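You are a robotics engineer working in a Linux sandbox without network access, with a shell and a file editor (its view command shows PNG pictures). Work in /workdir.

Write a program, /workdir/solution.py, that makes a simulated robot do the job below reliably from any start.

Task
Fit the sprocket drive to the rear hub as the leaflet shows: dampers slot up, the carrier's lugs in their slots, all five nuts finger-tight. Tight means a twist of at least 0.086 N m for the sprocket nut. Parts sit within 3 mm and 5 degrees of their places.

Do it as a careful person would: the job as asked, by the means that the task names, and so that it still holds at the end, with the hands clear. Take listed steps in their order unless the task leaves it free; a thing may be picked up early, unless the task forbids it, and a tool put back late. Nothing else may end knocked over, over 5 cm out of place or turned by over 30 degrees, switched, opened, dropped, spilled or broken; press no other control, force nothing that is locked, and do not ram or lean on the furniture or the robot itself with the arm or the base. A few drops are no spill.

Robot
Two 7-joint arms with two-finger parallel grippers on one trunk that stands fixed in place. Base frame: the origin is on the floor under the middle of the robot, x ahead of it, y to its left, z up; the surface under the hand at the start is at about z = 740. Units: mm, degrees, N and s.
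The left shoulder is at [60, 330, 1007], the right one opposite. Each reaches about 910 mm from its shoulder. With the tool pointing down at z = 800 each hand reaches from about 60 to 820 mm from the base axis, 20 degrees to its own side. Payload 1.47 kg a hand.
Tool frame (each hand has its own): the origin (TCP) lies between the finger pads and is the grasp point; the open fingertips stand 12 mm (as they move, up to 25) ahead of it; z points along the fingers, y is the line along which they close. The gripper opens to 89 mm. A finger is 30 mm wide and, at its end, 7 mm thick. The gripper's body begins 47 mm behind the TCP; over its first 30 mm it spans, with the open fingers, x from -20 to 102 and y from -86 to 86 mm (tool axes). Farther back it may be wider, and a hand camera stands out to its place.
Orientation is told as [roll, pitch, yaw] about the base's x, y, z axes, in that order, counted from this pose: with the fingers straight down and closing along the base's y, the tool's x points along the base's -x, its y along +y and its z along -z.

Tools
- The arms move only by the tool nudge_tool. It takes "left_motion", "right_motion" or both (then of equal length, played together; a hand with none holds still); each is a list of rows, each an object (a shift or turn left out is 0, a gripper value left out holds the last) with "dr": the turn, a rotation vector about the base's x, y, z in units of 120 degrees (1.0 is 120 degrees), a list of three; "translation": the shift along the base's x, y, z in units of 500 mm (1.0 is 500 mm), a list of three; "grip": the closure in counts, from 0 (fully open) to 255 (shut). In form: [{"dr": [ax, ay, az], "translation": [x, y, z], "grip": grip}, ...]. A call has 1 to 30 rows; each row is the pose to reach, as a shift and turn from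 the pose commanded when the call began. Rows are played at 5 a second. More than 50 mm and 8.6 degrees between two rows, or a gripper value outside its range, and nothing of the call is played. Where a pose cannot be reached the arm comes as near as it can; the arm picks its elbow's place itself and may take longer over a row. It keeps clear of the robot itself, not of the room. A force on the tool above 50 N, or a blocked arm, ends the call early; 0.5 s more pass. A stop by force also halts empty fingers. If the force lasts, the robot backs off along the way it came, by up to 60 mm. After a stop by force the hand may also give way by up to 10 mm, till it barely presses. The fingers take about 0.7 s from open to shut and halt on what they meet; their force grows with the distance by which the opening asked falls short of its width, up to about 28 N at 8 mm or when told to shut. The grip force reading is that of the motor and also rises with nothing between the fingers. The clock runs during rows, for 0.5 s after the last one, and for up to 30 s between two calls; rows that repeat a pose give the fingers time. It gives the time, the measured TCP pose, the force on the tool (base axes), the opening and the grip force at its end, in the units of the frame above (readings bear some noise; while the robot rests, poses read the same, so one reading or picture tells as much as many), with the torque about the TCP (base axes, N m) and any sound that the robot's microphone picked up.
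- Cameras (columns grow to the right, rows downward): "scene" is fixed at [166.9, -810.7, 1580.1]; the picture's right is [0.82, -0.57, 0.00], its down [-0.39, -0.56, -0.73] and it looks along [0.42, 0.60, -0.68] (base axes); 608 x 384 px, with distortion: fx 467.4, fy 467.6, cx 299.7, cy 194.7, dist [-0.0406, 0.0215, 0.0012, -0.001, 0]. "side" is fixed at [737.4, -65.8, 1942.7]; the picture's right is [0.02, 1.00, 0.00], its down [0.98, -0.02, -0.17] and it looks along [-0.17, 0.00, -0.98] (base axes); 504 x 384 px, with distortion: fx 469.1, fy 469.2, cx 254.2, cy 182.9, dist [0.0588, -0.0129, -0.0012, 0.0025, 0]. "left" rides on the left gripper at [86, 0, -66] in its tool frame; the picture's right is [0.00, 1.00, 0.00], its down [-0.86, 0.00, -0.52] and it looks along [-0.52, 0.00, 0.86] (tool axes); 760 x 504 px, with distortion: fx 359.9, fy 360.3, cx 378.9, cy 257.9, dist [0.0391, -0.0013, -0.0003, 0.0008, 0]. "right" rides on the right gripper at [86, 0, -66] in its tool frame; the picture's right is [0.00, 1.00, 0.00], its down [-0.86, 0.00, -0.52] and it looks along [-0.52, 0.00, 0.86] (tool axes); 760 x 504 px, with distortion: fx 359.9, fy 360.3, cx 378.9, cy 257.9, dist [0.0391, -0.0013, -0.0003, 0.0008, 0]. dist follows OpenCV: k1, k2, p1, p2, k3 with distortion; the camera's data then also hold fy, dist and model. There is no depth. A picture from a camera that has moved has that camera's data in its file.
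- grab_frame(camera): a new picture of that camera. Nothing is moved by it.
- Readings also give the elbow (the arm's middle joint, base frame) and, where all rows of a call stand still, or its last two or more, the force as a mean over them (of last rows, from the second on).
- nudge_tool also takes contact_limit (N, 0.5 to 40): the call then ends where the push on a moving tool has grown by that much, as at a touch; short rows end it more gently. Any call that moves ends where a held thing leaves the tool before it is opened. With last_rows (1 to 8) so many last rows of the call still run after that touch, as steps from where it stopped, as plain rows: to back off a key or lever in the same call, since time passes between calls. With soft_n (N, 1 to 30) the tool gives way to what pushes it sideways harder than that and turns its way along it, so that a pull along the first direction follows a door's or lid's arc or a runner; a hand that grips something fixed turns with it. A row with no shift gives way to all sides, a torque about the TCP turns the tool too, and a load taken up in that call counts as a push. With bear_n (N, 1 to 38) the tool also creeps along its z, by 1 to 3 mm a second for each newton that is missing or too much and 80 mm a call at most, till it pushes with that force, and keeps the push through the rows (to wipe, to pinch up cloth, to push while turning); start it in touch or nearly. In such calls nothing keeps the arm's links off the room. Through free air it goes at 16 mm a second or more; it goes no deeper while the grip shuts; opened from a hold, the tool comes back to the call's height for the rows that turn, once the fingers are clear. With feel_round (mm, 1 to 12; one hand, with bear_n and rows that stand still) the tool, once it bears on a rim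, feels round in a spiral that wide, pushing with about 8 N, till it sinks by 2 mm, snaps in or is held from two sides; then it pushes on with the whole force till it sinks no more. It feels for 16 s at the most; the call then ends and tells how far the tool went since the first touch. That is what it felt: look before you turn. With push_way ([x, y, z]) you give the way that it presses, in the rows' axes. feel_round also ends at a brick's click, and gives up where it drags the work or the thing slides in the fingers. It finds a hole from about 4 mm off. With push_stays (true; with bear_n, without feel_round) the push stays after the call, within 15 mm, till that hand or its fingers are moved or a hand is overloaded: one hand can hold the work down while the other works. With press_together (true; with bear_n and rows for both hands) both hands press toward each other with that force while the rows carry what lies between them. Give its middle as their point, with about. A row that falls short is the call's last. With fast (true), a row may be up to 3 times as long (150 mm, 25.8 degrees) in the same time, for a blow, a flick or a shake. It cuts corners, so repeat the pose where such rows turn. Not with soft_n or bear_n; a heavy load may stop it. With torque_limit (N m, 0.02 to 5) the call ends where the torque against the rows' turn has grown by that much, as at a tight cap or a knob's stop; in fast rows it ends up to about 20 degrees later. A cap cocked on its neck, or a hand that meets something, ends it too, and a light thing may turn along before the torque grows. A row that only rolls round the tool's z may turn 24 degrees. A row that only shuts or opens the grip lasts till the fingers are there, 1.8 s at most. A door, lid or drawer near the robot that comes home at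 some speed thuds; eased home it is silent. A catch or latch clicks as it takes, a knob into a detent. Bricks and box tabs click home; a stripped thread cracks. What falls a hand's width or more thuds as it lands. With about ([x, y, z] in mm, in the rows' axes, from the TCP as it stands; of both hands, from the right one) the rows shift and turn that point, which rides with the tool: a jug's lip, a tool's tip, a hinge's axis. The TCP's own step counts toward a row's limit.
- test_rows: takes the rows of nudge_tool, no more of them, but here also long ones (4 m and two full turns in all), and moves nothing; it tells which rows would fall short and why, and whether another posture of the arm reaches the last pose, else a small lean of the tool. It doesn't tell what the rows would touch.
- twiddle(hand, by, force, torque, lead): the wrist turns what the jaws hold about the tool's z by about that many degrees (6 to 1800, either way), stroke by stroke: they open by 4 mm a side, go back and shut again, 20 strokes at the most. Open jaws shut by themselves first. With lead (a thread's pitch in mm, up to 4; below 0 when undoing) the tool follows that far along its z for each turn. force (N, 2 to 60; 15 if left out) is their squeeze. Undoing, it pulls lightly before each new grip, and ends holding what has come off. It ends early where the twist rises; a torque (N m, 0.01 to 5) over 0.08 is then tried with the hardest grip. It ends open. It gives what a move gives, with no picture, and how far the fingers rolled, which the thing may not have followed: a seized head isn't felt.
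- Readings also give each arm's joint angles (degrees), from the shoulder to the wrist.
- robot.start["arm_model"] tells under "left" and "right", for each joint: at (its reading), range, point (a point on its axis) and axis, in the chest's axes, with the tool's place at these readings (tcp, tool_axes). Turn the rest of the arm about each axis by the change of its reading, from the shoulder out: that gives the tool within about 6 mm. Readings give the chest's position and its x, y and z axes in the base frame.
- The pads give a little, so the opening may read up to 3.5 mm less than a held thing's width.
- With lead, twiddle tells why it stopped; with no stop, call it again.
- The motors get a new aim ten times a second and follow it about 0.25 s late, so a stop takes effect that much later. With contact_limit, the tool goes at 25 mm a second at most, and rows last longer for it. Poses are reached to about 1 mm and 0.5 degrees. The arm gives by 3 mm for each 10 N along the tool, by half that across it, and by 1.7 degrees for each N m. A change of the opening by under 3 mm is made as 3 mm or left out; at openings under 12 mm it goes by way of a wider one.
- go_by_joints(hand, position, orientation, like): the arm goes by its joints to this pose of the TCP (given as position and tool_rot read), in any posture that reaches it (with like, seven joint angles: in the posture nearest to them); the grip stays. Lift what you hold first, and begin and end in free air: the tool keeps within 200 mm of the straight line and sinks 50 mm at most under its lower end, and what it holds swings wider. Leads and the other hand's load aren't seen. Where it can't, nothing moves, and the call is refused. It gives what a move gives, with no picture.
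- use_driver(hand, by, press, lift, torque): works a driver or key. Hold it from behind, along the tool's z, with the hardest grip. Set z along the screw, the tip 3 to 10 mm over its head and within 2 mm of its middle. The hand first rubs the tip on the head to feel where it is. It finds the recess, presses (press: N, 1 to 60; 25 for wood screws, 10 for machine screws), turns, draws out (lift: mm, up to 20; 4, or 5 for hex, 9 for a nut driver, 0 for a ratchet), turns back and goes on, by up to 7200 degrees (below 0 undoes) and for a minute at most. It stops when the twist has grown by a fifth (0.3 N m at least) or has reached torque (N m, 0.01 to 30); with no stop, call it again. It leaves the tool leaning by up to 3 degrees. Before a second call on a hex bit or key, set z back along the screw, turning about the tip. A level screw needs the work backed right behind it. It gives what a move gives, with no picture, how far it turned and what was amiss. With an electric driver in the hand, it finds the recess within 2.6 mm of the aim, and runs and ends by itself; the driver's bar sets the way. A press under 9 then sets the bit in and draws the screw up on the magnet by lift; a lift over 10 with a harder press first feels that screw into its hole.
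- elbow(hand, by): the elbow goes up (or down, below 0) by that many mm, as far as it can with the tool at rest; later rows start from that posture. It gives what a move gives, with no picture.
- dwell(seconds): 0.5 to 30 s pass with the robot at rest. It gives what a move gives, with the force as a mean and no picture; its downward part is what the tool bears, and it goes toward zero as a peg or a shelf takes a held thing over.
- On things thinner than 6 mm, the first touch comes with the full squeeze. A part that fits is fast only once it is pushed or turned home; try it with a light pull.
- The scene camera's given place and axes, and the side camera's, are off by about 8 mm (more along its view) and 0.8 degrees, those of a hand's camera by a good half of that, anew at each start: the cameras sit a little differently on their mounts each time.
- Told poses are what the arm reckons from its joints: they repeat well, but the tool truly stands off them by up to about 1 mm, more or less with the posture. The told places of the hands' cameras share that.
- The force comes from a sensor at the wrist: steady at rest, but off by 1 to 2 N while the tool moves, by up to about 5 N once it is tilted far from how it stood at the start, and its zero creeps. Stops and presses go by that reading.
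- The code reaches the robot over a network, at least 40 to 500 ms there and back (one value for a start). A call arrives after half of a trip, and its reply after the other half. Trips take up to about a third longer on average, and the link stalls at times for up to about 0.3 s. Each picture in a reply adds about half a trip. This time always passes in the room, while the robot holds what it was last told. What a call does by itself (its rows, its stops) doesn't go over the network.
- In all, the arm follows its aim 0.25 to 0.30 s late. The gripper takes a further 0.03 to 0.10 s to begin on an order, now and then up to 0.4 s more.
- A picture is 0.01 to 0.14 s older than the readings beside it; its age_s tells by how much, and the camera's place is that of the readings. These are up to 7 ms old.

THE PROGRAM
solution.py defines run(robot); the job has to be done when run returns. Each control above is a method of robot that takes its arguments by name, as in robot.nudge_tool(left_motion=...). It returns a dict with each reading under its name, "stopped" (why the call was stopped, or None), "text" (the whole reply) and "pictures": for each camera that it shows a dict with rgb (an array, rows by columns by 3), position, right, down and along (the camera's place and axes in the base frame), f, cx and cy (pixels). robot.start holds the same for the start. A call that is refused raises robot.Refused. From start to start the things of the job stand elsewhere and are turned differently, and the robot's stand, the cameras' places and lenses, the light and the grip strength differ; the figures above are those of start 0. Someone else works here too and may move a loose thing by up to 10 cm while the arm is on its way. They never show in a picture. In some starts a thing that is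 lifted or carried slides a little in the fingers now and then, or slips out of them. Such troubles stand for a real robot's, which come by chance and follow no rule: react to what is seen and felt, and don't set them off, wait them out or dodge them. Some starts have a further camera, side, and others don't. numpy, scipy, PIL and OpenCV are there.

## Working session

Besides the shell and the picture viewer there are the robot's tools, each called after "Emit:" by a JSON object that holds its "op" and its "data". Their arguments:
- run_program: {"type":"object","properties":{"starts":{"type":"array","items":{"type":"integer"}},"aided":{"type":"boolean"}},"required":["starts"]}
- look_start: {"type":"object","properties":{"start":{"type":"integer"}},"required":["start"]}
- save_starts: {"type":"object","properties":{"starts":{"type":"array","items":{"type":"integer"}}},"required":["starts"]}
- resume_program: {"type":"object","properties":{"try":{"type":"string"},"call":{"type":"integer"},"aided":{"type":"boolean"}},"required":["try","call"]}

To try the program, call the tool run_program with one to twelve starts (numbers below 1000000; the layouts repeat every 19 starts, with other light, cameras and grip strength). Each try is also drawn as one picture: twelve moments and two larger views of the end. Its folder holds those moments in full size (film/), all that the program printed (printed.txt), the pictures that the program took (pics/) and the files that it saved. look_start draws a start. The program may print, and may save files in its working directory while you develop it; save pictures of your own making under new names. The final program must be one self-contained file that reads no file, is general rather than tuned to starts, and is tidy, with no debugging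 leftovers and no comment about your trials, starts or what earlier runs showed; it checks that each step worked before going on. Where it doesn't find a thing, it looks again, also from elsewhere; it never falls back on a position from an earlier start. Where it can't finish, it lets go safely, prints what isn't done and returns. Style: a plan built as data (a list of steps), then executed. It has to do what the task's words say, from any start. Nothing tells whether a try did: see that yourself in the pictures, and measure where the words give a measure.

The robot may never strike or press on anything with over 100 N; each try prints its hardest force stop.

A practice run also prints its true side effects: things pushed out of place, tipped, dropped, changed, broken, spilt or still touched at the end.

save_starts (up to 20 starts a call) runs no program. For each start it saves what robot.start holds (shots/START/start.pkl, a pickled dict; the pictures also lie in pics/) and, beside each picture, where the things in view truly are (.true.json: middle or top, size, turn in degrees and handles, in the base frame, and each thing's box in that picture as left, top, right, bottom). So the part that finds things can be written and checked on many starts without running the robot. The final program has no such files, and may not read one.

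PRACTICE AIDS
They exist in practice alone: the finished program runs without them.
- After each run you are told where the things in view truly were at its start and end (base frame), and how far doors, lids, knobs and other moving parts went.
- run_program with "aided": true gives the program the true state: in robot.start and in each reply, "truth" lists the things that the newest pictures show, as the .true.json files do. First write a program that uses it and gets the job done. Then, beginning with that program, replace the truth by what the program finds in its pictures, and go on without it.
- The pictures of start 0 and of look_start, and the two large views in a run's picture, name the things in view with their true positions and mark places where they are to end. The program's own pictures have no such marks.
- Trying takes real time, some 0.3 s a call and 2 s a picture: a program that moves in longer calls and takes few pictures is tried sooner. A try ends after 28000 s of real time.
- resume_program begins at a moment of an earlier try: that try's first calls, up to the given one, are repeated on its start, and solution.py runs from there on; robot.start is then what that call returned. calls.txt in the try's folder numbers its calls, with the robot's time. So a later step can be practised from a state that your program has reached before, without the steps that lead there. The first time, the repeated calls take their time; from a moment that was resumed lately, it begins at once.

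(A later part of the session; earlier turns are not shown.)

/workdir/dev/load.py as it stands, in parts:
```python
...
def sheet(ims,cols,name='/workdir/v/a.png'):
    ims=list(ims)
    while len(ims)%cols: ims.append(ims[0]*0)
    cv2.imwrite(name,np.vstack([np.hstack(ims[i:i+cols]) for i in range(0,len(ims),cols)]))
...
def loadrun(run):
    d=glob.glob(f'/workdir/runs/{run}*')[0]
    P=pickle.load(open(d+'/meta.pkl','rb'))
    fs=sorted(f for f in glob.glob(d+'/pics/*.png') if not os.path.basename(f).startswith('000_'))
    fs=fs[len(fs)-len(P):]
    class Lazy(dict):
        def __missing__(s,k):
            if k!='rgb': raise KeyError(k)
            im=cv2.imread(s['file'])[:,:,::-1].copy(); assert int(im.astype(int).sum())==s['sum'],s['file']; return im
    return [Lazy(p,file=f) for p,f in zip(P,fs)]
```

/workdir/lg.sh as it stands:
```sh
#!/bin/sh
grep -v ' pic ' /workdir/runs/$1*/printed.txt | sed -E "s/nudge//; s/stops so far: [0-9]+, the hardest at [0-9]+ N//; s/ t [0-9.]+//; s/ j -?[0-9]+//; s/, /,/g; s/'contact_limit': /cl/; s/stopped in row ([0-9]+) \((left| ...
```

```bash
cd /workdir; ./lg.sh 013; grep -h '^real' runs/0{13..24}*/printed.txt | xargs
```

```text
/workdir/runs/013_start0/printed.txt: #1 r [336.6,-536.2,1106.1] [6.6,21.8,-163.1] F [0.1,-0.3,0.3] M [0.03,0.03,0.03] o 88.9 0.1 
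/workdir/runs/013_start0/printed.txt: #2 r [330.1,-560.2,1099.9] [0.3,25.2,-179.8] F [-0.1,-0.3,-0.3] M [0.04,-0.02,0.02] o 88.9 0.0 
/workdir/runs/013_start0/printed.txt: #3 l [334.0,518.9,1101.1] [-6.5,22.1,163.2] F [-0.1,-0.4,0.1] M [0.04,-0.02,0.04] o 88.9 0.0 
/workdir/runs/013_start0/printed.txt: #4 l [329.6,560.5,1099.5] [-0.1,24.9,179.9] F [0.2,-0.3,0.1] M [0.03,0.02,0.02] o 88.9 0.0 
/workdir/runs/013_start0/printed.txt: #5 l [370.6,549.9,1099.8] [-0.1,24.9,179.9] F [0.0,-0.3,0.1] M [0.04,-0.01,0.02] o 88.9 0.0 
/workdir/runs/013_start0/printed.txt: #7 l [369.5,329.8,1100.5] [-0.1,24.9,179.8] F [0.2,0.0,0.0] M [0.01,0.02,0.01] o 88.9 0.0 
/workdir/runs/013_start0/printed.txt: #9 l [370.0,109.9,1099.7] [-0.1,24.9,179.9] F [0.1,0.0,-0.1] M [0.01,0.0,0.01] o 88.9 0.1 
/workdir/runs/013_start0/printed.txt: #11 l [600.1,110.4,1100.0] [-0.1,24.8,179.9] F [-0.1,-0.1,-0.1] M [0.02,-0.04,0.02] o 88.9 0.1 
/workdir/runs/013_start0/printed.txt: #13 l [599.8,330.0,1100.2] [-0.1,24.9,179.9] F [0.2,-0.6,-0.2] M [0.09,0.0,0.05] o 88.9 0.0 
/workdir/runs/013_start0/printed.txt: #15 l [599.6,550.4,1099.8] [-0.1,24.9,179.9] F [0.0,-0.4,0.0] M [0.05,-0.02,0.04] o 88.9 0.0 
/workdir/runs/013_start0/printed.txt: #17 l [329.8,559.5,1100.0] [-0.1,24.9,179.9] F [0.2,0.1,-0.2] M [-0.02,0.01,0.0] o 88.9 0.1 
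/workdir/runs/013_start0/printed.txt: #18 r [330.0,-560.0,1100.1] [0.3,25.2,-179.8] F [-0.3,-0.5,-0.1] M [0.07,-0.07,0.05] o 88.9 0.1 
/workdir/runs/013_start0/printed.txt: #19 r [370.1,-550.1,1099.9] [0.3,25.1,-179.8] F [-0.3,-0.3,0.1] M [0.04,-0.03,0.02] o 88.9 0.0 
/workdir/runs/013_start0/printed.txt: #21 r [370.3,-329.4,1100.3] [-0.1,24.9,179.9] F [-0.1,-0.2,-0.4] M [0.03,-0.05,0.02] o 88.9 0.1 
/workdir/runs/013_start0/printed.txt: #23 r [370.5,-109.9,1099.5] [-0.1,24.9,180.0] F [-0.3,-0.4,-0.6] M [0.06,-0.08,0.04] o 88.9 0.1 
/workdir/runs/013_start0/printed.txt: #25 r [599.9,-110.4,1100.1] [-0.1,24.9,179.9] F [-0.2,-0.7,-0.3] M [0.09,-0.06,0.06] o 88.9 0.1 
/workdir/runs/013_start0/printed.txt: #27 r [599.9,-330.2,1100.2] [-0.2,25.0,179.9] F [-0.4,-0.2,-0.3] M [0.03,-0.07,0.02] o 88.9 0.1 
/workdir/runs/013_start0/printed.txt: #29 r [599.8,-550.1,1100.0] [-0.2,25.0,179.9] F [0.0,0.0,-0.2] M [0.0,-0.02,0.01] o 88.9 0.1 
/workdir/runs/013_start0/printed.txt: #31 r [329.8,-560.2,1099.4] [-0.1,25.0,179.9] F [-0.1,0.0,-0.2] M [0.0,-0.05,0.0] o 88.9 0.0 
/workdir/runs/013_start0/printed.txt:real 54
/workdir/runs/013_start0/printed.txt: 
/workdir/runs/013_start1/printed.txt: #1 r [333.3,-522.4,1105.7] [6.5,22.0,-163.4] F [-0.2,-0.1,0.6] M [0.02,0.0,0.02] o 88.9 0.1 
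/workdir/runs/013_start1/printed.txt: #2 r [329.6,-559.6,1099.8] [0.0,25.1,179.9] F [0.2,-0.2,0.3] M [0.04,0.05,0.03] o 88.9 0.1 
/workdir/runs/013_start1/printed.txt: #3 l [328.6,532.1,1103.6] [-6.3,21.8,163.2] F [-0.1,-0.2,0.0] M [0.02,-0.03,0.02] o 88.9 0.0 
/workdir/runs/013_start1/printed.txt: #4 l [330.4,560.5,1100.4] [-0.2,24.8,179.9] F [-0.2,-0.4,-0.2] M [0.06,-0.05,0.03] o 88.9 0.0 
/workdir/runs/013_start1/printed.txt: #5 l [370.2,549.4,1099.7] [-0.1,25.0,179.9] F [-0.3,-0.2,-0.2] M [0.02,-0.05,0.02] o 88.9 0.0 
/workdir/runs/013_start1/printed.txt: #7 l [369.8,329.8,1100.1] [-0.2,25.0,179.8] F [-0.2,-0.2,-0.2] M [0.03,-0.04,0.02] o 88.9 0.2 
/workdir/runs/013_start1/printed.txt: #9 l [369.9,109.2,1100.0] [-0.1,25.0,179.9] F [-0.1,-0.1,-0.3] M [0.01,-0.04,0.01] o 88.9 0.0 
/workdir/runs/013_start1/printed.txt: #11 l [600.1,109.9,1100.0] [-0.2,25.0,179.9] F [-0.7,-0.1,-0.2] M [0.03,-0.11,0.01] o 88.9 0.1 
/workdir/runs/013_start1/printed.txt: #13 l [599.9,330.0,1099.5] [-0.1,25.0,179.9] F [0.0,-0.2,-0.3] M [0.04,-0.02,0.02] o 88.9 0.1 
/workdir/runs/013_start1/printed.txt: #15 l [599.6,550.3,1099.7] [-0.1,24.9,179.9] F [0.0,-0.3,-0.1] M [0.05,-0.02,0.02] o 88.9 0.1 
/workdir/runs/013_start1/printed.txt: #17 l [330.5,559.8,1099.8] [-0.1,25.0,179.9] F [-0.4,-0.6,-0.3] M [0.09,-0.09,0.04] o 88.9 0.1 
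/workdir/runs/013_start1/printed.txt: #18 r [329.5,-559.7,1099.7] [0.0,25.1,179.9] F [0.0,-0.2,0.4] M [0.03,0.01,0.02] o 88.9 0.0 
/workdir/runs/013_start1/printed.txt: #19 r [370.0,-549.9,1099.7] [0.0,25.1,179.9] F [0.2,-0.2,0.1] M [0.04,0.03,0.03] o 88.9 0.1 
/workdir/runs/013_start1/printed.txt: #21 r [369.4,-329.5,1099.7] [0.0,25.1,179.9] F [0.3,-0.3,0.2] M [0.05,0.05,0.03] o 88.9 0.1 
/workdir/runs/013_start1/printed.txt: #23 r [369.6,-109.2,1099.9] [0.0,25.1,179.9] F [0.4,-0.1,0.0] M [0.03,0.04,0.02] o 88.9 0.0 
/workdir/runs/013_start1/printed.txt: #25 r [600.3,-110.2,1099.8] [0.0,25.1,179.9] F [0.5,-0.2,0.1] M [0.04,0.06,0.03] o 88.9 0.2 
/workdir/runs/013_start1/printed.txt: #27 r [600.2,-329.4,1100.1] [0.0,25.1,179.9] F [0.5,-0.4,0.2] M [0.07,0.07,0.04] o 88.9 0.1 
/workdir/runs/013_start1/printed.txt: #29 r [599.8,-550.2,1100.1] [0.0,25.1,179.9] F [0.2,-0.3,0.1] M [0.06,0.03,0.03] o 88.9 0.0 
/workdir/runs/013_start1/printed.txt: #31 r [329.8,-559.9,1100.4] [0.0,25.2,179.9] F [0.4,0.1,0.3] M [0.0,0.07,0.0] o 88.9 0.1 
/workdir/runs/013_start1/printed.txt:real 47
/workdir/runs/013_start1/printed.txt: 
/workdir/runs/013_start10/printed.txt: #1 r [334.2,-519.0,1100.9] [6.5,21.9,-163.1] F [-0.5,-0.1,0.2] M [0.03,-0.04,0.01] o 88.9 0.1 
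/workdir/runs/013_start10/printed.txt: #2 r [329.9,-560.6,1100.4] [0.0,24.9,179.9] F [-0.6,-0.1,0.3] M [0.01,-0.04,0.0] o 88.9 0.0 
/workdir/runs/013_start10/printed.txt: #3 l [330.8,527.4,1106.6] [-6.5,22.1,163.1] F [0.1,-0.3,-0.4] M [0.03,-0.01,0.01] o 88.9 0.1 
/workdir/runs/013_start10/printed.txt: #4 l [329.6,560.3,1099.7] [0.1,25.0,-179.8] F [0.4,-0.3,-0.3] M [0.04,0.03,0.01] o 88.9 0.0 
/workdir/runs/013_start10/printed.txt: #5 l [370.3,549.8,1099.8] [0.0,24.9,-179.9] F [0.0,0.0,-0.1] M [0.0,0.0,-0.01] o 88.9 0.0 
/workdir/runs/013_start10/printed.txt: #7 l [369.9,329.6,1099.5] [0.0,24.9,-179.9] F [-0.1,0.1,-0.1] M [0.0,-0.02,-0.01] o 88.9 0.1 
/workdir/runs/013_start10/printed.txt: #9 l [369.6,109.4,1099.9] [0.0,25.0,-179.9] F [-0.2,0.1,-0.3] M [-0.01,-0.04,-0.03] o 88.9 0.1 
/workdir/runs/013_start10/printed.txt: #11 l [600.3,110.0,1099.7] [0.0,24.9,-179.9] F [0.0,-0.1,-0.5] M [0.02,-0.04,0.0] o 88.9 0.2 
/workdir/runs/013_start10/printed.txt: #13 l [600.0,330.0,1100.3] [0.0,25.0,-179.9] F [-0.2,0.3,-0.2] M [-0.03,-0.06,-0.03] o 88.9 0.0 
/workdir/runs/013_start10/printed.txt: #15 l [600.1,550.3,1100.1] [0.1,25.0,-179.9] F [0.0,-0.2,-0.1] M [0.03,-0.01,0.0] o 88.9 0.0 
/workdir/runs/013_start10/printed.txt: #17 l [329.9,559.9,1099.8] [0.1,25.0,-179.9] F [-0.1,0.0,-0.1] M [0.01,-0.02,-0.01] o 88.9 0.0 
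/workdir/runs/013_start10/printed.txt: #18 r [329.9,-560.4,1100.3] [0.0,24.9,179.9] F [-0.4,0.3,0.0] M [-0.03,-0.04,-0.02] o 88.9 0.1 
/workdir/runs/013_start10/printed.txt: #19 r [370.2,-549.3,1099.7] [0.0,24.9,179.9] F [-0.2,0.0,-0.1] M [0.01,-0.02,0.0] o 88.9 0.1 
/workdir/runs/013_start10/printed.txt: #21 r [369.8,-329.8,1100.0] [0.0,24.9,179.9] F [-0.6,-0.1,0.0] M [0.02,-0.07,0.0] o 88.9 0.1 
/workdir/runs/013_start10/printed.txt: #23 r [369.7,-109.8,1099.8] [-0.1,24.9,179.9] F [-0.6,0.0,0.2] M [0.01,-0.05,-0.01] o 88.9 0.1 
/workdir/runs/013_start10/printed.txt: #25 r [600.2,-110.4,1099.7] [0.0,24.8,179.9] F [-0.4,-0.2,0.1] M [0.04,-0.03,0.0] o 88.9 0.1 
/workdir/runs/013_start10/printed.txt: #27 r [600.3,-329.8,1100.3] [0.0,24.9,179.9] F [-0.8,-0.3,0.1] M [0.04,-0.08,0.01] o 88.9 0.1 
/workdir/runs/013_start10/printed.txt: #29 r [600.0,-550.4,1099.5] [0.0,24.9,179.9] F [-0.7,0.0,0.1] M [0.0,-0.07,-0.01] o 88.9 0.1 
/workdir/runs/013_start10/printed.txt: #31 r [329.8,-560.2,1099.8] [0.1,24.9,179.9] F [-0.8,-0.3,0.2] M [0.05,-0.08,0.01] o 88.9 0.0 
/workdir/runs/013_start10/printed.txt:real 57
/workdir/runs/013_start10/printed.txt: 
/workdir/runs/013_start11/printed.txt: #1 r [341.5,-512.7,1100.9] [6.3,22.1,-163.3] F [-0.2,-0.1,-0.2] M [0.0,-0.03,0.0] o 88.8 0.1 
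/workdir/runs/013_start11/printed.txt: #2 r [329.4,-560.4,1099.7] [0.0,25.1,-180.0] F [-0.6,-0.1,0.0] M [0.01,-0.09,0.0] o 88.8 0.0 
/workdir/runs/013_start11/printed.txt: #3 l [321.7,571.0,1105.4] [6.3,22.0,-163.4] F [0.0,0.0,-0.2] M [0.0,0.0,-0.01] o 88.8 0.0 
/workdir/runs/013_start11/printed.txt: #4 l [330.0,559.8,1099.5] [0.0,24.9,-180.0] F [0.0,0.1,0.1] M [-0.01,0.0,-0.01] o 88.8 0.0 
/workdir/runs/013_start11/printed.txt: #5 l [370.2,549.7,1100.0] [0.0,24.9,-179.9] F [-0.3,0.1,-0.2] M [-0.01,-0.06,-0.01] o 88.8 0.0 
/workdir/runs/013_start11/printed.txt: #7 l [370.1,330.2,1099.5] [0.0,24.9,-179.9] F [0.0,0.1,0.0] M [-0.01,0.0,-0.01] o 88.8 0.1 
/workdir/runs/013_start11/printed.txt: #9 l [369.9,109.7,1099.8] [-0.1,24.9,-179.9] F [-0.1,0.1,-0.1] M [-0.01,-0.02,-0.01] o 88.8 0.0 
/workdir/runs/013_start11/printed.txt: #11 l [600.1,110.3,1100.1] [0.0,24.9,-179.9] F [0.0,0.0,-0.1] M [0.0,-0.02,-0.01] o 88.8 0.1 
/workdir/runs/013_start11/printed.txt: #13 l [599.6,330.6,1099.6] [0.0,24.9,-179.9] F [-0.1,-0.2,0.0] M [0.03,-0.02,0.0] o 88.8 0.0 
/workdir/runs/013_start11/printed.txt: #15 l [599.5,550.4,1099.8] [0.1,24.9,-179.9] F [-0.2,0.2,-0.1] M [-0.01,-0.04,-0.01] o 88.8 0.0 
/workdir/runs/013_start11/printed.txt: #17 l [329.8,560.0,1099.5] [0.1,24.9,-179.8] F [-0.1,0.2,0.1] M [-0.02,-0.02,-0.02] o 88.8 0.1 
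/workdir/runs/013_start11/printed.txt: #18 r [329.7,-560.1,1099.7] [0.1,25.0,-179.9] F [-0.7,0.2,-0.4] M [-0.03,-0.13,-0.01] o 88.8 0.0 
/workdir/runs/013_start11/printed.txt: #19 r [369.9,-550.4,1100.2] [0.1,25.0,-179.9] F [-0.4,-0.1,-0.6] M [0.01,-0.09,-0.01] o 88.8 0.0 
/workdir/runs/013_start11/printed.txt: #21 r [369.5,-329.8,1099.8] [0.1,25.0,-179.9] F [-0.4,0.2,-0.7] M [-0.01,-0.09,-0.01] o 88.8 0.0 
/workdir/runs/013_start11/printed.txt: #23 r [369.7,-110.0,1099.8] [0.0,25.0,-179.9] F [-0.7,0.1,-0.4] M [-0.01,-0.11,-0.01] o 88.8 0.1 
/workdir/runs/013_start11/printed.txt: #25 r [600.3,-110.8,1100.3] [0.0,25.0,-180.0] F [-0.5,0.0,-0.6] M [0.01,-0.11,-0.01] o 88.8 0.1 
/workdir/runs/013_start11/printed.txt: #27 r [599.7,-329.8,1099.4] [0.0,25.0,-179.9] F [-0.6,0.1,-0.3] M [-0.02,-0.09,0.0] o 88.8 0.2 
/workdir/runs/013_start11/printed.txt: #29 r [599.8,-550.8,1099.6] [0.0,25.0,-180.0] F [-0.2,0.2,-0.3] M [-0.03,-0.05,-0.02] o 88.8 0.0 
/workdir/runs/013_start11/printed.txt: #31 r [329.9,-560.0,1100.0] [0.0,25.1,-179.9] F [-0.3,0.0,-0.2] M [0.02,-0.04,0.0] o 88.8 0.0 
/workdir/runs/013_start11/printed.txt:real 52
/workdir/runs/013_start11/printed.txt: 
/workdir/runs/013_start12/printed.txt: #1 r [341.4,-511.8,1100.0] [6.3,22.0,-163.5] F [-0.7,-0.1,0.0] M [-0.01,-0.1,0.01] o 88.8 0.1 
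/workdir/runs/013_start12/printed.txt: #2 r [330.1,-560.1,1100.0] [0.2,24.8,-179.8] F [-0.3,-0.3,0.0] M [0.04,-0.04,0.02] o 88.8 0.1 
/workdir/runs/013_start12/printed.txt: #3 l [334.5,537.9,1106.0] [-6.4,21.8,163.3] F [-0.4,0.0,0.0] M [0.02,-0.06,-0.01] o 88.8 0.0 
/workdir/runs/013_start12/printed.txt: #4 l [329.9,559.9,1099.5] [0.1,25.0,-179.8] F [-0.4,-0.3,0.2] M [0.06,-0.05,0.01] o 88.8 0.0 
/workdir/runs/013_start12/printed.txt: #5 l [370.0,549.8,1099.8] [0.1,25.0,-179.8] F [0.1,0.4,-0.1] M [-0.04,0.0,-0.04] o 88.8 0.1 
/workdir/runs/013_start12/printed.txt: #7 l [370.0,329.9,1099.3] [0.1,25.0,-179.8] F [0.1,0.1,-0.1] M [0.0,0.0,-0.02] o 88.8 0.1 
/workdir/runs/013_start12/printed.txt: #9 l [369.9,110.1,1100.2] [0.1,25.0,-179.8] F [-0.4,0.2,-0.1] M [0.0,-0.06,-0.02] o 88.8 0.1 
/workdir/runs/013_start12/printed.txt: #11 l [599.4,110.5,1100.2] [0.1,25.0,-179.8] F [0.1,0.2,0.0] M [-0.01,0.0,-0.03] o 88.8 0.0 
/workdir/runs/013_start12/printed.txt: #13 l [599.7,330.5,1099.4] [0.1,25.0,-179.8] F [-0.1,0.1,-0.6] M [0.01,-0.06,-0.02] o 88.8 0.1 
/workdir/runs/013_start12/printed.txt: #15 l [599.9,550.5,1100.4] [0.1,25.0,-179.8] F [-0.4,0.5,0.0] M [-0.06,-0.06,-0.05] o 88.8 0.1 
/workdir/runs/013_start12/printed.txt: #17 l [329.3,559.9,1100.0] [0.0,25.1,-179.8] F [0.3,0.3,-0.6] M [-0.01,0.0,-0.03] o 88.8 0.0 
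/workdir/runs/013_start12/printed.txt: #18 r [330.2,-559.9,1100.1] [0.2,24.8,-179.8] F [-0.3,-0.3,0.3] M [0.03,-0.02,0.01] o 88.8 0.0 
/workdir/runs/013_start12/printed.txt: #19 r [370.3,-549.8,1099.7] [-0.1,25.0,-180.0] F [0.0,0.1,0.3] M [0.0,0.02,0.0] o 88.8 0.1 
/workdir/runs/013_start12/printed.txt: #21 r [369.7,-329.3,1099.5] [-0.2,25.0,-180.0] F [-0.3,-0.2,0.4] M [0.03,-0.02,0.02] o 88.8 0.1 
/workdir/runs/013_start12/printed.txt: #23 r [369.9,-109.6,1099.5] [-0.2,25.0,-180.0] F [0.1,-0.1,0.1] M [0.01,0.02,0.0] o 88.8 0.2 
/workdir/runs/013_start12/printed.txt: #25 r [600.0,-109.4,1100.2] [-0.2,24.9,180.0] F [-0.4,-0.1,0.6] M [0.02,-0.01,0.01] o 88.8 0.1 
/workdir/runs/013_start12/printed.txt: #27 r [600.1,-329.7,1100.0] [-0.1,25.0,180.0] F [-0.3,-0.1,0.6] M [0.01,-0.01,0.0] o 88.8 0.1 
/workdir/runs/013_start12/printed.txt: #29 r [600.2,-550.6,1099.9] [-0.1,24.9,180.0] F [-0.2,0.2,0.0] M [-0.04,-0.03,-0.01] o 88.8 0.1 
/workdir/runs/013_start12/printed.txt: #31 r [329.9,-559.8,1100.1] [-0.1,25.0,180.0] F [-0.3,0.0,0.4] M [-0.01,-0.02,0.0] o 88.8 0.0 
/workdir/runs/013_start12/printed.txt:real 50
/workdir/runs/013_start12/printed.txt: 
/workdir/runs/013_start2/printed.txt: #1 r [341.7,-511.0,1101.3] [6.2,22.2,-163.1] F [0.3,-0.2,0.3] M [0.02,0.05,0.0] o 88.9 0.0 
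/workdir/runs/013_start2/printed.txt: #2 r [330.0,-560.1,1099.8] [-0.3,24.9,179.9] F [-0.1,0.1,0.5] M [-0.03,0.03,-0.02] o 88.9 0.1 
/workdir/runs/013_start2/printed.txt: #3 l [332.5,536.7,1103.9] [-6.4,22.1,163.1] F [0.5,-0.5,0.3] M [0.06,0.06,0.04] o 88.9 0.0 
/workdir/runs/013_start2/printed.txt: #4 l [330.1,560.1,1100.1] [-0.1,25.2,180.0] F [0.0,0.5,0.0] M [-0.06,-0.02,-0.02] o 88.9 0.0 
/workdir/runs/013_start2/printed.txt: #5 l [370.1,549.9,1099.9] [-0.1,25.2,179.9] F [-0.2,0.1,-0.2] M [-0.01,-0.06,0.0] o 88.9 0.1 
/workdir/runs/013_start2/printed.txt: #7 l [369.7,329.9,1100.0] [0.0,25.0,-179.9] F [0.2,0.2,0.1] M [-0.03,0.02,0.0] o 88.9 0.0 
/workdir/runs/013_start2/printed.txt: #9 l [369.3,109.5,1099.7] [0.0,25.1,-179.9] F [0.1,0.3,-0.2] M [-0.03,-0.01,0.0] o 88.9 0.0 
/workdir/runs/013_start2/printed.txt: #11 l [599.9,110.5,1100.0] [-0.1,25.0,-180.0] F [0.2,0.4,-0.2] M [-0.05,-0.02,-0.02] o 88.9 0.0 
/workdir/runs/013_start2/printed.txt: #13 l [599.3,330.0,1100.1] [0.0,25.0,-179.9] F [-0.1,-0.1,-0.1] M [0.02,-0.06,0.01] o 88.9 0.0 
/workdir/runs/013_start2/printed.txt: #15 l [599.8,550.1,1099.6] [0.0,25.0,-180.0] F [0.2,0.2,-0.2] M [-0.02,-0.01,0.0] o 88.9 0.1 
/workdir/runs/013_start2/printed.txt: #17 l [329.6,560.1,1100.2] [0.0,25.1,-179.9] F [0.2,0.0,0.2] M [0.01,0.01,0.01] o 88.9 0.0 
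/workdir/runs/013_start2/printed.txt: #18 r [330.1,-560.0,1099.8] [-0.3,24.9,180.0] F [0.2,0.0,0.1] M [0.0,0.04,-0.01] o 88.9 0.1 
/workdir/runs/013_start2/printed.txt: #19 r [370.3,-549.8,1100.1] [-0.3,24.9,180.0] F [0.0,-0.1,0.1] M [0.0,0.01,0.0] o 88.9 0.1 
< truncated lines 120-136 >
...13_start3/printed.txt: #13 l [600.0,330.5,1100.3] [0.0,25.0,179.7] F [-0.7,-0.2,-0.6] M [0.0,-0.12,0.0] o 88.7 0.0 
/workdir/runs/013_start3/printed.txt: #15 l [599.5,549.8,1099.9] [0.0,25.0,179.8] F [-0.6,-0.3,-0.4] M [0.01,-0.1,-0.01] o 88.7 0.0 
/workdir/runs/013_start3/printed.txt: #17 l [330.0,560.2,1100.4] [-0.1,25.0,179.8] F [-0.7,-0.3,-0.5] M [0.02,-0.11,0.01] o 88.7 0.0 
/workdir/runs/013_start3/printed.txt: #18 r [330.3,-560.3,1099.7] [0.1,25.0,180.0] F [-0.2,-0.1,0.0] M [0.02,-0.03,0.01] o 88.7 0.1 
/workdir/runs/013_start3/printed.txt: #19 r [370.4,-549.6,1100.3] [0.1,25.0,180.0] F [-0.1,-0.3,0.1] M [0.04,0.0,0.02] o 88.7 0.1 
/workdir/runs/013_start3/printed.txt: #21 r [370.1,-329.3,1100.0] [0.1,25.0,180.0] F [0.0,-0.1,0.1] M [0.01,0.02,0.0] o 88.7 0.1 
/workdir/runs/013_start3/printed.txt: #23 r [369.6,-109.7,1099.5] [0.1,24.9,179.9] F [-0.1,-0.3,0.1] M [0.04,0.0,0.02] o 88.7 0.1 
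/workdir/runs/013_start3/printed.txt: #25 r [600.1,-110.3,1099.8] [0.0,25.0,179.9] F [-0.2,-0.2,0.0] M [0.04,-0.03,0.03] o 88.7 0.1 
/workdir/runs/013_start3/printed.txt: #27 r [600.0,-330.1,1100.4] [0.1,25.0,180.0] F [-0.1,-0.3,0.0] M [0.05,-0.01,0.02] o 88.7 0.1 
/workdir/runs/013_start3/printed.txt: #29 r [599.5,-550.1,1100.2] [0.1,25.0,179.9] F [-0.1,0.0,-0.1] M [0.01,-0.02,0.01] o 88.7 0.1 
/workdir/runs/013_start3/printed.txt: #31 r [329.8,-560.3,1100.1] [0.1,25.0,179.9] F [0.0,-0.3,0.2] M [0.04,0.02,0.03] o 88.7 0.1 
/workdir/runs/013_start3/printed.txt:real 53
/workdir/runs/013_start3/printed.txt: 
/workdir/runs/013_start5/printed.txt: #1 r [331.6,-527.2,1101.2] [6.6,22.1,-163.2] F [-0.2,-0.2,-0.2] M [0.04,-0.03,0.01] o 88.8 0.0 
/workdir/runs/013_start5/printed.txt: #2 r [330.4,-560.1,1100.1] [0.2,25.2,179.9] F [-0.1,-0.1,-0.2] M [0.04,0.0,0.0] o 88.8 0.1 
/workdir/runs/013_start5/printed.txt: #3 l [334.2,521.3,1101.1] [-6.5,21.9,163.0] F [0.1,0.0,0.0] M [0.01,0.01,0.0] o 88.8 0.1 
/workdir/runs/013_start5/printed.txt: #4 l [329.8,560.8,1100.0] [-0.1,25.2,180.0] F [0.1,0.1,-0.2] M [-0.01,-0.01,0.0] o 88.8 0.0 
/workdir/runs/013_start5/printed.txt: #5 l [370.3,550.1,1100.3] [-0.1,25.2,180.0] F [0.1,0.1,0.1] M [-0.02,0.01,-0.01] o 88.8 0.1 
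/workdir/runs/013_start5/printed.txt: #7 l [369.6,329.5,1099.7] [-0.1,25.2,179.9] F [-0.1,0.2,0.2] M [-0.03,0.0,-0.02] o 88.8 0.1 
/workdir/runs/013_start5/printed.txt: #9 l [370.0,109.9,1099.5] [-0.1,25.2,179.9] F [0.2,0.2,-0.3] M [-0.02,0.01,0.0] o 88.8 0.1 
/workdir/runs/013_start5/printed.txt: #11 l [600.3,109.8,1100.2] [0.0,24.9,180.0] F [0.3,0.0,-0.2] M [-0.01,0.02,-0.01] o 88.8 0.0 
/workdir/runs/013_start5/printed.txt: #13 l [599.8,330.6,1100.1] [0.0,25.0,180.0] F [0.0,-0.1,0.0] M [0.02,-0.01,0.01] o 88.8 0.0 
/workdir/runs/013_start5/printed.txt: #15 l [599.4,550.3,1100.2] [0.0,24.9,180.0] F [0.1,0.0,0.2] M [0.0,0.01,0.0] o 88.8 0.0 
/workdir/runs/013_start5/printed.txt: #17 l [329.6,559.9,1099.7] [0.0,25.0,180.0] F [0.3,0.0,0.0] M [-0.01,0.03,0.0] o 88.8 0.0 
/workdir/runs/013_start5/printed.txt: #18 r [330.2,-560.2,1100.1] [0.2,25.1,180.0] F [0.3,-0.6,-0.2] M [0.1,0.06,0.05] o 88.8 0.1 
/workdir/runs/013_start5/printed.txt: #19 r [370.4,-549.7,1099.7] [0.2,25.0,-180.0] F [-0.3,-0.5,0.1] M [0.09,0.0,0.03] o 88.8 0.0 
/workdir/runs/013_start5/printed.txt: #21 r [369.9,-330.0,1099.7] [0.2,25.0,-180.0] F [-0.1,-0.7,0.0] M [0.11,0.0,0.05] o 88.8 0.1 
/workdir/runs/013_start5/printed.txt: #23 r [369.8,-110.0,1100.1] [0.2,25.0,-180.0] F [-0.1,-0.8,-0.2] M [0.13,-0.01,0.05] o 88.8 0.1 
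/workdir/runs/013_start5/printed.txt: #25 r [600.1,-110.3,1099.9] [0.2,25.0,-180.0] F [-0.2,-0.4,-0.1] M [0.06,-0.01,0.02] o 88.8 0.1 
/workdir/runs/013_start5/printed.txt: #27 r [600.5,-330.1,1100.3] [0.2,25.0,-180.0] F [-0.3,0.0,-0.1] M [0.01,-0.03,0.0] o 88.8 0.0 
/workdir/runs/013_start5/printed.txt: #29 r [599.8,-550.6,1099.5] [0.2,25.0,-180.0] F [-0.1,-0.6,-0.3] M [0.09,-0.01,0.03] o 88.8 0.1 
/workdir/runs/013_start5/printed.txt: #31 r [329.7,-559.9,1099.8] [0.2,25.0,-180.0] F [-0.3,-0.5,-0.1] M [0.07,-0.03,0.03] o 88.8 0.0 
/workdir/runs/013_start5/printed.txt:real 52
/workdir/runs/013_start5/printed.txt: 
/workdir/runs/013_start6/printed.txt: #1 r [328.6,-514.9,1105.6] [6.5,22.0,-162.9] F [-0.5,0.6,0.3] M [-0.08,-0.05,-0.03] o 88.7 0.3 
/workdir/runs/013_start6/printed.txt: #2 r [330.2,-560.3,1100.4] [0.0,25.1,-179.9] F [-0.5,0.6,0.3] M [-0.08,-0.04,-0.04] o 88.7 0.1 
/workdir/runs/013_start6/printed.txt: #3 l [333.2,546.6,1107.7] [6.6,21.8,-163.4] F [0.1,0.1,0.0] M [-0.02,0.01,-0.01] o 88.7 0.1 
/workdir/runs/013_start6/printed.txt: #4 l [330.0,559.7,1099.6] [0.0,24.8,-179.8] F [0.0,0.2,-0.1] M [-0.02,0.0,-0.02] o 88.7 0.0 
/workdir/runs/013_start6/printed.txt: #5 l [369.9,549.5,1099.8] [0.0,25.0,-179.9] F [-0.1,-0.1,0.0] M [0.0,0.0,0.0] o 88.7 0.0 
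/workdir/runs/013_start6/printed.txt: #7 l [369.7,330.1,1100.2] [0.0,25.0,-179.9] F [0.0,0.3,-0.1] M [-0.03,0.01,-0.02] o 88.7 0.1 
/workdir/runs/013_start6/printed.txt: #9 l [370.1,110.0,1100.2] [0.0,25.0,-179.8] F [0.0,-0.1,-0.2] M [0.01,-0.01,0.01] o 88.7 0.1 
/workdir/runs/013_start6/printed.txt: #11 l [599.5,109.9,1100.2] [0.0,25.0,-179.8] F [-0.2,0.0,-0.3] M [-0.01,-0.03,0.0] o 88.7 0.1 
/workdir/runs/013_start6/printed.txt: #13 l [599.4,330.7,1099.4] [0.0,25.0,-179.8] F [0.3,0.0,-0.2] M [0.0,0.03,0.0] o 88.7 0.0 
/workdir/runs/013_start6/printed.txt: #15 l [599.9,550.3,1100.0] [0.0,25.0,-179.8] F [-0.1,0.1,-0.1] M [-0.01,-0.02,0.0] o 88.7 0.2 
/workdir/runs/013_start6/printed.txt: #17 l [329.9,559.8,1099.9] [0.0,25.1,-179.9] F [0.2,0.0,0.0] M [0.0,0.04,0.0] o 88.7 0.1 
/workdir/runs/013_start6/printed.txt: #18 r [330.1,-560.2,1100.3] [0.0,25.1,-179.8] F [-0.5,0.3,0.5] M [-0.05,-0.04,-0.03] o 88.7 0.0 
/workdir/runs/013_start6/printed.txt: #19 r [370.3,-549.5,1099.9] [0.0,25.1,-179.8] F [-0.8,0.7,0.4] M [-0.1,-0.08,-0.05] o 88.7 0.1 
/workdir/runs/013_start6/printed.txt: #21 r [369.6,-329.9,1099.4] [0.0,25.1,-179.8] F [-0.7,0.4,0.2] M [-0.06,-0.08,-0.03] o 88.7 0.1 
/workdir/runs/013_start6/printed.txt: #23 r [369.9,-109.3,1099.8] [0.0,25.1,-179.8] F [-0.4,0.5,0.2] M [-0.07,-0.05,-0.03] o 88.7 0.0 
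/workdir/runs/013_start6/printed.txt: #25 r [600.3,-110.0,1100.0] [0.0,25.1,-179.8] F [-0.8,0.4,0.4] M [-0.04,-0.07,-0.03] o 88.7 0.1 
/workdir/runs/013_start6/printed.txt: #27 r [600.2,-330.1,1100.0] [0.0,25.1,-179.8] F [-0.6,0.3,0.1] M [-0.05,-0.08,-0.03] o 88.7 0.1 
/workdir/runs/013_start6/printed.txt: #29 r [600.5,-550.0,1100.1] [0.0,25.1,-179.8] F [-0.6,0.6,0.1] M [-0.08,-0.07,-0.04] o 88.7 0.1 
/workdir/runs/013_start6/printed.txt: #31 r [330.2,-559.6,1100.0] [0.0,25.1,-179.8] F [-0.6,0.5,0.6] M [-0.07,-0.05,-0.04] o 88.7 0.1 
/workdir/runs/013_start6/printed.txt:real 42
/workdir/runs/013_start6/printed.txt: 
/workdir/runs/013_start7/printed.txt: #1 r [328.1,-514.4,1103.2] [6.5,21.9,-163.2] F [-0.1,0.4,0.4] M [-0.03,0.01,0.0] o 88.8 0.1 
/workdir/runs/013_start7/printed.txt: #2 r [329.4,-560.2,1099.9] [0.0,24.9,180.0] F [0.0,0.6,0.2] M [-0.07,0.02,-0.01] o 88.8 0.0 
/workdir/runs/013_start7/printed.txt: #3 l [336.2,538.0,1100.6] [-6.4,22.0,163.4] F [0.6,0.6,-1.0] M [-0.1,-0.01,-0.06] o 88.8 0.0 
/workdir/runs/013_start7/printed.txt: #4 l [329.9,560.0,1100.1] [-0.3,25.0,179.8] F [0.7,0.2,-1.0] M [-0.03,0.02,-0.03] o 88.8 0.0 
/workdir/runs/013_start7/printed.txt: #5 l [370.1,549.8,1100.3] [-0.3,25.0,179.8] F [0.7,0.5,-1.0] M [-0.07,0.02,-0.05] o 88.8 0.0 
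/workdir/runs/013_start7/printed.txt: #7 l [369.9,330.1,1099.9] [0.1,24.9,180.0] F [0.6,0.5,-1.1] M [-0.06,-0.01,-0.05] o 88.8 0.1 
/workdir/runs/013_start7/printed.txt: #9 l [369.9,109.7,1099.8] [0.1,24.9,180.0] F [0.5,0.4,-1.1] M [-0.05,-0.02,-0.04] o 88.8 0.0 
/workdir/runs/013_start7/printed.txt: #11 l [599.9,110.5,1100.1] [0.1,25.0,-180.0] F [0.6,0.4,-0.9] M [-0.05,0.01,-0.04] o 88.8 0.0 
/workdir/runs/013_start7/printed.txt: #13 l [600.1,330.4,1100.0] [0.1,25.0,-180.0] F [0.9,0.4,-0.8] M [-0.05,0.05,-0.04] o 88.8 0.1 
/workdir/runs/013_start7/printed.txt: #15 l [599.9,550.0,1099.9] [0.1,25.0,180.0] F [0.7,0.4,-1.0] M [-0.05,0.01,-0.04] o 88.8 0.0 
/workdir/runs/013_start7/printed.txt: #17 l [330.0,560.2,1100.2] [0.1,25.0,-180.0] F [0.7,0.6,-0.8] M [-0.08,0.03,-0.05] o 88.8 0.1 
/workdir/runs/013_start7/printed.txt: #18 r [329.5,-560.2,1100.0] [0.0,24.9,-180.0] F [0.1,0.5,0.3] M [-0.06,0.03,-0.01] o 88.8 0.0 
/workdir/runs/013_start7/printed.txt: #19 r [370.3,-549.7,1099.8] [0.0,24.9,-180.0] F [-0.2,0.7,0.2] M [-0.09,-0.01,-0.02] o 88.8 0.0 
/workdir/runs/013_start7/printed.txt: #21 r [369.6,-330.1,1100.2] [0.1,24.9,-180.0] F [0.1,0.4,0.1] M [-0.05,0.02,0.0] o 88.8 0.0 
/workdir/runs/013_start7/printed.txt: #23 r [369.7,-109.4,1099.8] [0.1,24.9,-180.0] F [0.1,0.4,0.4] M [-0.05,0.04,0.0] o 88.8 0.0 
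/workdir/runs/013_start7/printed.txt: #25 r [599.6,-109.7,1099.6] [0.1,24.8,-180.0] F [0.1,0.7,0.5] M [-0.09,0.04,-0.03] o 88.8 0.0 
/workdir/runs/013_start7/printed.txt: #27 r [600.1,-330.0,1099.8] [0.0,24.9,-180.0] F [0.1,0.5,0.4] M [-0.05,0.04,-0.01] o 88.8 0.0 
/workdir/runs/013_start7/printed.txt: #29 r [599.6,-550.4,1099.7] [0.0,24.8,-180.0] F [0.0,0.5,0.1] M [-0.06,0.01,-0.02] o 88.8 0.0 
/workdir/runs/013_start7/printed.txt: #31 r [330.0,-559.5,1099.5] [0.0,24.9,-180.0] F [0.1,0.7,0.2] M [-0.08,0.03,-0.02] o 88.8 0.1 
/workdir/runs/013_start7/printed.txt:real 39
/workdir/runs/013_start7/printed.txt: 
/workdir/runs/013_start8/printed.txt: #1 r [341.2,-513.2,1100.0] [6.6,22.0,-163.1] F [0.3,0.9,-0.3] M [-0.09,0.05,-0.04] o 88.7 0.1 
/workdir/runs/013_start8/printed.txt: #2 r [329.4,-560.2,1100.6] [0.1,25.0,-179.9] F [0.3,0.4,-0.1] M [-0.06,0.05,0.0] o 88.7 0.1 
/workdir/runs/013_start8/printed.txt: #3 l [329.5,540.3,1106.2] [-6.5,22.1,163.0] F [0.6,-0.2,-0.3] M [0.04,0.05,0.02] o 88.7 0.0 
/workdir/runs/013_start8/printed.txt: #4 l [330.6,559.7,1099.7] [-0.2,24.9,180.0] F [0.2,-0.2,-0.1] M [0.03,0.01,0.0] o 88.7 0.0 
/workdir/runs/013_start8/printed.txt: #5 l [369.6,549.8,1099.8] [-0.3,24.9,179.9] F [0.4,0.0,-0.3] M [0.0,0.02,0.0] o 88.7 0.0 
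/workdir/runs/013_start8/printed.txt: #7 l [369.8,329.8,1099.4] [0.0,24.9,-179.8] F [0.0,0.5,0.1] M [-0.07,0.0,-0.04] o 88.7 0.0 
/workdir/runs/013_start8/printed.txt: #9 l [370.2,109.2,1099.8] [-0.1,25.0,-179.9] F [0.3,0.2,0.3] M [-0.01,0.05,-0.01] o 88.7 0.1 
/workdir/runs/013_start8/printed.txt: #11 l [599.9,110.0,1100.0] [0.0,25.0,-179.8] F [0.1,0.2,0.3] M [-0.02,0.01,-0.01] o 88.7 0.0 
/workdir/runs/013_start8/printed.txt: #13 l [600.5,330.1,1100.1] [0.1,24.9,-179.9] F [-0.2,0.3,0.1] M [-0.05,-0.03,-0.02] o 88.7 0.3 
/workdir/runs/013_start8/printed.txt: #15 l [600.2,550.3,1100.1] [0.2,24.9,-179.8] F [0.0,-0.2,0.0] M [0.03,-0.02,0.01] o 88.7 0.1 
/workdir/runs/013_start8/printed.txt: #17 l [329.6,559.9,1100.0] [0.1,25.1,-179.9] F [0.2,0.1,0.3] M [-0.01,0.04,0.0] o 88.7 0.0 
/workdir/runs/013_start8/printed.txt: #18 r [329.6,-559.8,1100.5] [0.1,25.0,-179.8] F [-0.1,0.2,-0.3] M [-0.03,-0.02,0.01] o 88.7 0.1 
/workdir/runs/013_start8/printed.txt: #19 r [369.8,-550.1,1099.7] [0.1,25.0,-179.8] F [0.0,0.1,-0.4] M [-0.02,-0.02,0.01] o 88.7 0.1 
/workdir/runs/013_start8/printed.txt: #21 r [369.7,-329.4,1100.0] [0.1,25.0,-179.8] F [-0.1,0.4,-0.4] M [-0.06,-0.04,0.0] o 88.7 0.1 
/workdir/runs/013_start8/printed.txt: #23 r [369.4,-109.9,1099.5] [0.1,25.0,-179.8] F [0.3,0.0,-0.3] M [0.01,0.03,0.02] o 88.7 0.1 
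/workdir/runs/013_start8/printed.txt: #25 r [600.0,-110.0,1099.9] [0.1,25.0,-179.8] F [0.3,0.3,-0.1] M [-0.03,0.05,0.01] o 88.7 0.0 
/workdir/runs/013_start8/printed.txt: #27 r [599.5,-329.9,1099.7] [0.1,25.0,-179.8] F [0.0,0.3,-0.4] M [-0.03,-0.01,0.01] o 88.7 0.1 
/workdir/runs/013_start8/printed.txt: #29 r [599.6,-550.1,1100.2] [0.1,25.0,-179.8] F [0.3,0.2,0.0] M [-0.04,0.05,0.01] o 88.7 0.2 
/workdir/runs/013_start8/printed.txt: #31 r [329.6,-559.5,1100.0] [0.1,25.0,-179.8] F [0.5,0.4,0.0] M [-0.05,0.08,0.0] o 88.7 0.0 
/workdir/runs/013_start8/printed.txt:real 46
/workdir/runs/013_start8/printed.txt: 
/workdir/runs/013_start9/printed.txt: #1 r [332.2,-527.1,1102.5] [6.4,22.0,-163.1] F [0.6,-0.2,-0.7] M [0.02,0.03,0.0] o 88.8 0.0 
/workdir/runs/013_start9/printed.txt: #2 r [329.8,-560.6,1100.1] [0.0,24.9,-179.8] F [0.4,-0.2,-0.7] M [0.02,0.01,0.0] o 88.8 0.1 
/workdir/runs/013_start9/printed.txt: #3 l [330.9,527.2,1100.8] [-6.3,21.8,163.2] F [0.3,0.0,0.1] M [0.0,0.05,0.0] o 88.8 0.0 
/workdir/runs/013_start9/printed.txt: #4 l [329.8,560.5,1100.4] [0.1,25.1,-179.9] F [-0.2,-0.1,0.4] M [0.02,0.0,0.01] o 88.8 0.0 
/workdir/runs/013_start9/printed.txt: #5 l [369.8,550.0,1099.9] [0.1,25.0,-180.0] F [0.0,0.0,0.2] M [0.01,0.02,0.01] o 88.8 0.2 
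/workdir/runs/013_start9/printed.txt: #7 l [369.8,330.1,1099.6] [0.1,25.0,-180.0] F [0.1,-0.1,0.1] M [0.01,0.03,0.0] o 88.8 0.0 
/workdir/runs/013_start9/printed.txt: #9 l [369.4,110.1,1100.3] [0.2,25.1,-180.0] F [0.1,-0.1,0.1] M [0.0,0.03,0.01] o 88.8 0.1 
/workdir/runs/013_start9/printed.txt: #11 l [600.3,110.6,1099.9] [0.1,25.1,-180.0] F [0.3,-0.7,0.0] M [0.08,0.04,0.05] o 88.8 0.0 
/workdir/runs/013_start9/printed.txt: #13 l [599.6,330.7,1100.0] [0.1,25.1,-180.0] F [0.0,-0.3,0.4] M [0.04,0.03,0.02] o 88.8 0.0 
/workdir/runs/013_start9/printed.txt: #15 l [599.3,550.5,1100.1] [0.1,25.0,-180.0] F [0.0,-0.1,0.1] M [0.02,0.01,0.01] o 88.8 0.0 
/workdir/runs/013_start9/printed.txt: #17 l [329.4,560.5,1099.8] [0.1,25.1,180.0] F [-0.3,0.0,0.3] M [0.0,-0.03,0.0] o 88.8 0.1 
/workdir/runs/013_start9/printed.txt: #18 r [329.8,-560.5,1100.0] [0.0,24.9,-179.7] F [0.2,-0.2,-0.4] M [0.02,-0.01,0.01] o 88.8 0.2 
/workdir/runs/013_start9/printed.txt: #19 r [370.2,-549.8,1099.4] [0.0,24.9,-179.7] F [0.2,-0.1,-0.5] M [0.01,-0.01,0.01] o 88.8 0.0 
/workdir/runs/013_start9/printed.txt: #21 r [369.7,-329.7,1099.9] [0.1,25.0,-179.8] F [0.3,-0.4,-0.8] M [0.05,-0.03,0.02] o 88.8 0.1 
/workdir/runs/013_start9/printed.txt: #23 r [369.7,-110.0,1100.2] [0.1,25.0,-179.8] F [0.6,-0.5,-0.5] M [0.05,0.04,0.02] o 88.8 0.1 
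/workdir/runs/013_start9/printed.txt: #25 r [600.8,-110.5,1099.7] [0.1,25.0,-179.8] F [0.7,-0.3,-0.4] M [0.04,0.05,0.01] o 88.8 0.0 
/workdir/runs/013_start9/printed.txt: #27 r [600.2,-330.1,1099.5] [0.1,25.0,-179.9] F [0.5,-0.2,-0.7] M [0.02,0.01,0.0] o 88.8 0.1 
/workdir/runs/013_start9/printed.txt: #29 r [600.1,-550.3,1100.1] [0.2,25.0,-179.8] F [0.4,-0.3,-0.8] M [0.03,0.0,0.01] o 88.8 0.1 
/workdir/runs/013_start9/printed.txt: #31 r [330.1,-559.8,1099.9] [0.2,25.0,-179.8] F [0.7,-0.4,-0.2] M [0.05,0.07,0.02] o 88.8 0.1 
/workdir/runs/013_start9/printed.txt:real 55
/workdir/runs/013_start9/printed.txt: 
real 54 real 47 real 57 real 52 real 50 real 43 real 53 real 52 real 42 real 39 real 46 real 55grep: runs/014*/printed.txt: No such file or directory
grep: runs/015*/printed.txt: No such file or directory
grep: runs/016*/printed.txt: No such file or directory
grep: runs/017*/printed.txt: No such file or directory
grep: runs/018*/printed.txt: No such file or directory
grep: runs/019*/printed.txt: No such file or directory
grep: runs/020*/printed.txt: No such file or directory
grep: runs/021*/printed.txt: No such file or directory
grep: runs/022*/printed.txt: No such file or directory
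grep: runs/023*/printed.txt: No such file or directory
grep: runs/024*/printed.txt: No such file or directory
```

```bash
cd /workdir; cat > lg.sh <<'EOF'
#!/bin/sh
# lg.sh NNN [start]
d=$(ls -d /workdir/runs/$1_start${2:-*} | head -1)
grep -v ' pic ' $d/printed.txt | sed -E "s/nudge//; s/stops so far: [0-9]+, the hardest at [0-9]+ N//; s/ t [0-9.]+//; s/ j -?[0-9]+//; s/, /,/g; s/'contact_limit': /cl/; s/stopped in row ([0-9]+) \((left|right) hand\):/@\1/; s/  */ /g"
EOF
sed -i "s|d=glob.glob(f'/workdir/runs/{run}\*')\[0\]|d=sorted(glob.glob(f'/workdir/runs/{run}*'))[0]|" dev/load.py
cd dev; python3 - <<'EOF'
from load import *
ims=[]
for s,i in ((0,9),(1,4),(2,2),(3,9),(5,1),(6,8),(7,3),(8,2),(9,8),(10,5),(11,4),(12,8)):
    P=loadrun(f'013_start{s}'); im=cv2.resize(P[i]['rgb'][:,:,::-1],None,fx=.55,fy=.55,interpolation=cv2.INTER_AREA); cv2.putText(im,f'{s}/{i}',(5,20),0,.6,(0,255,255),2); ims.append(im)
sheet(ims,4)
EOF
```

```text
(no output)
```

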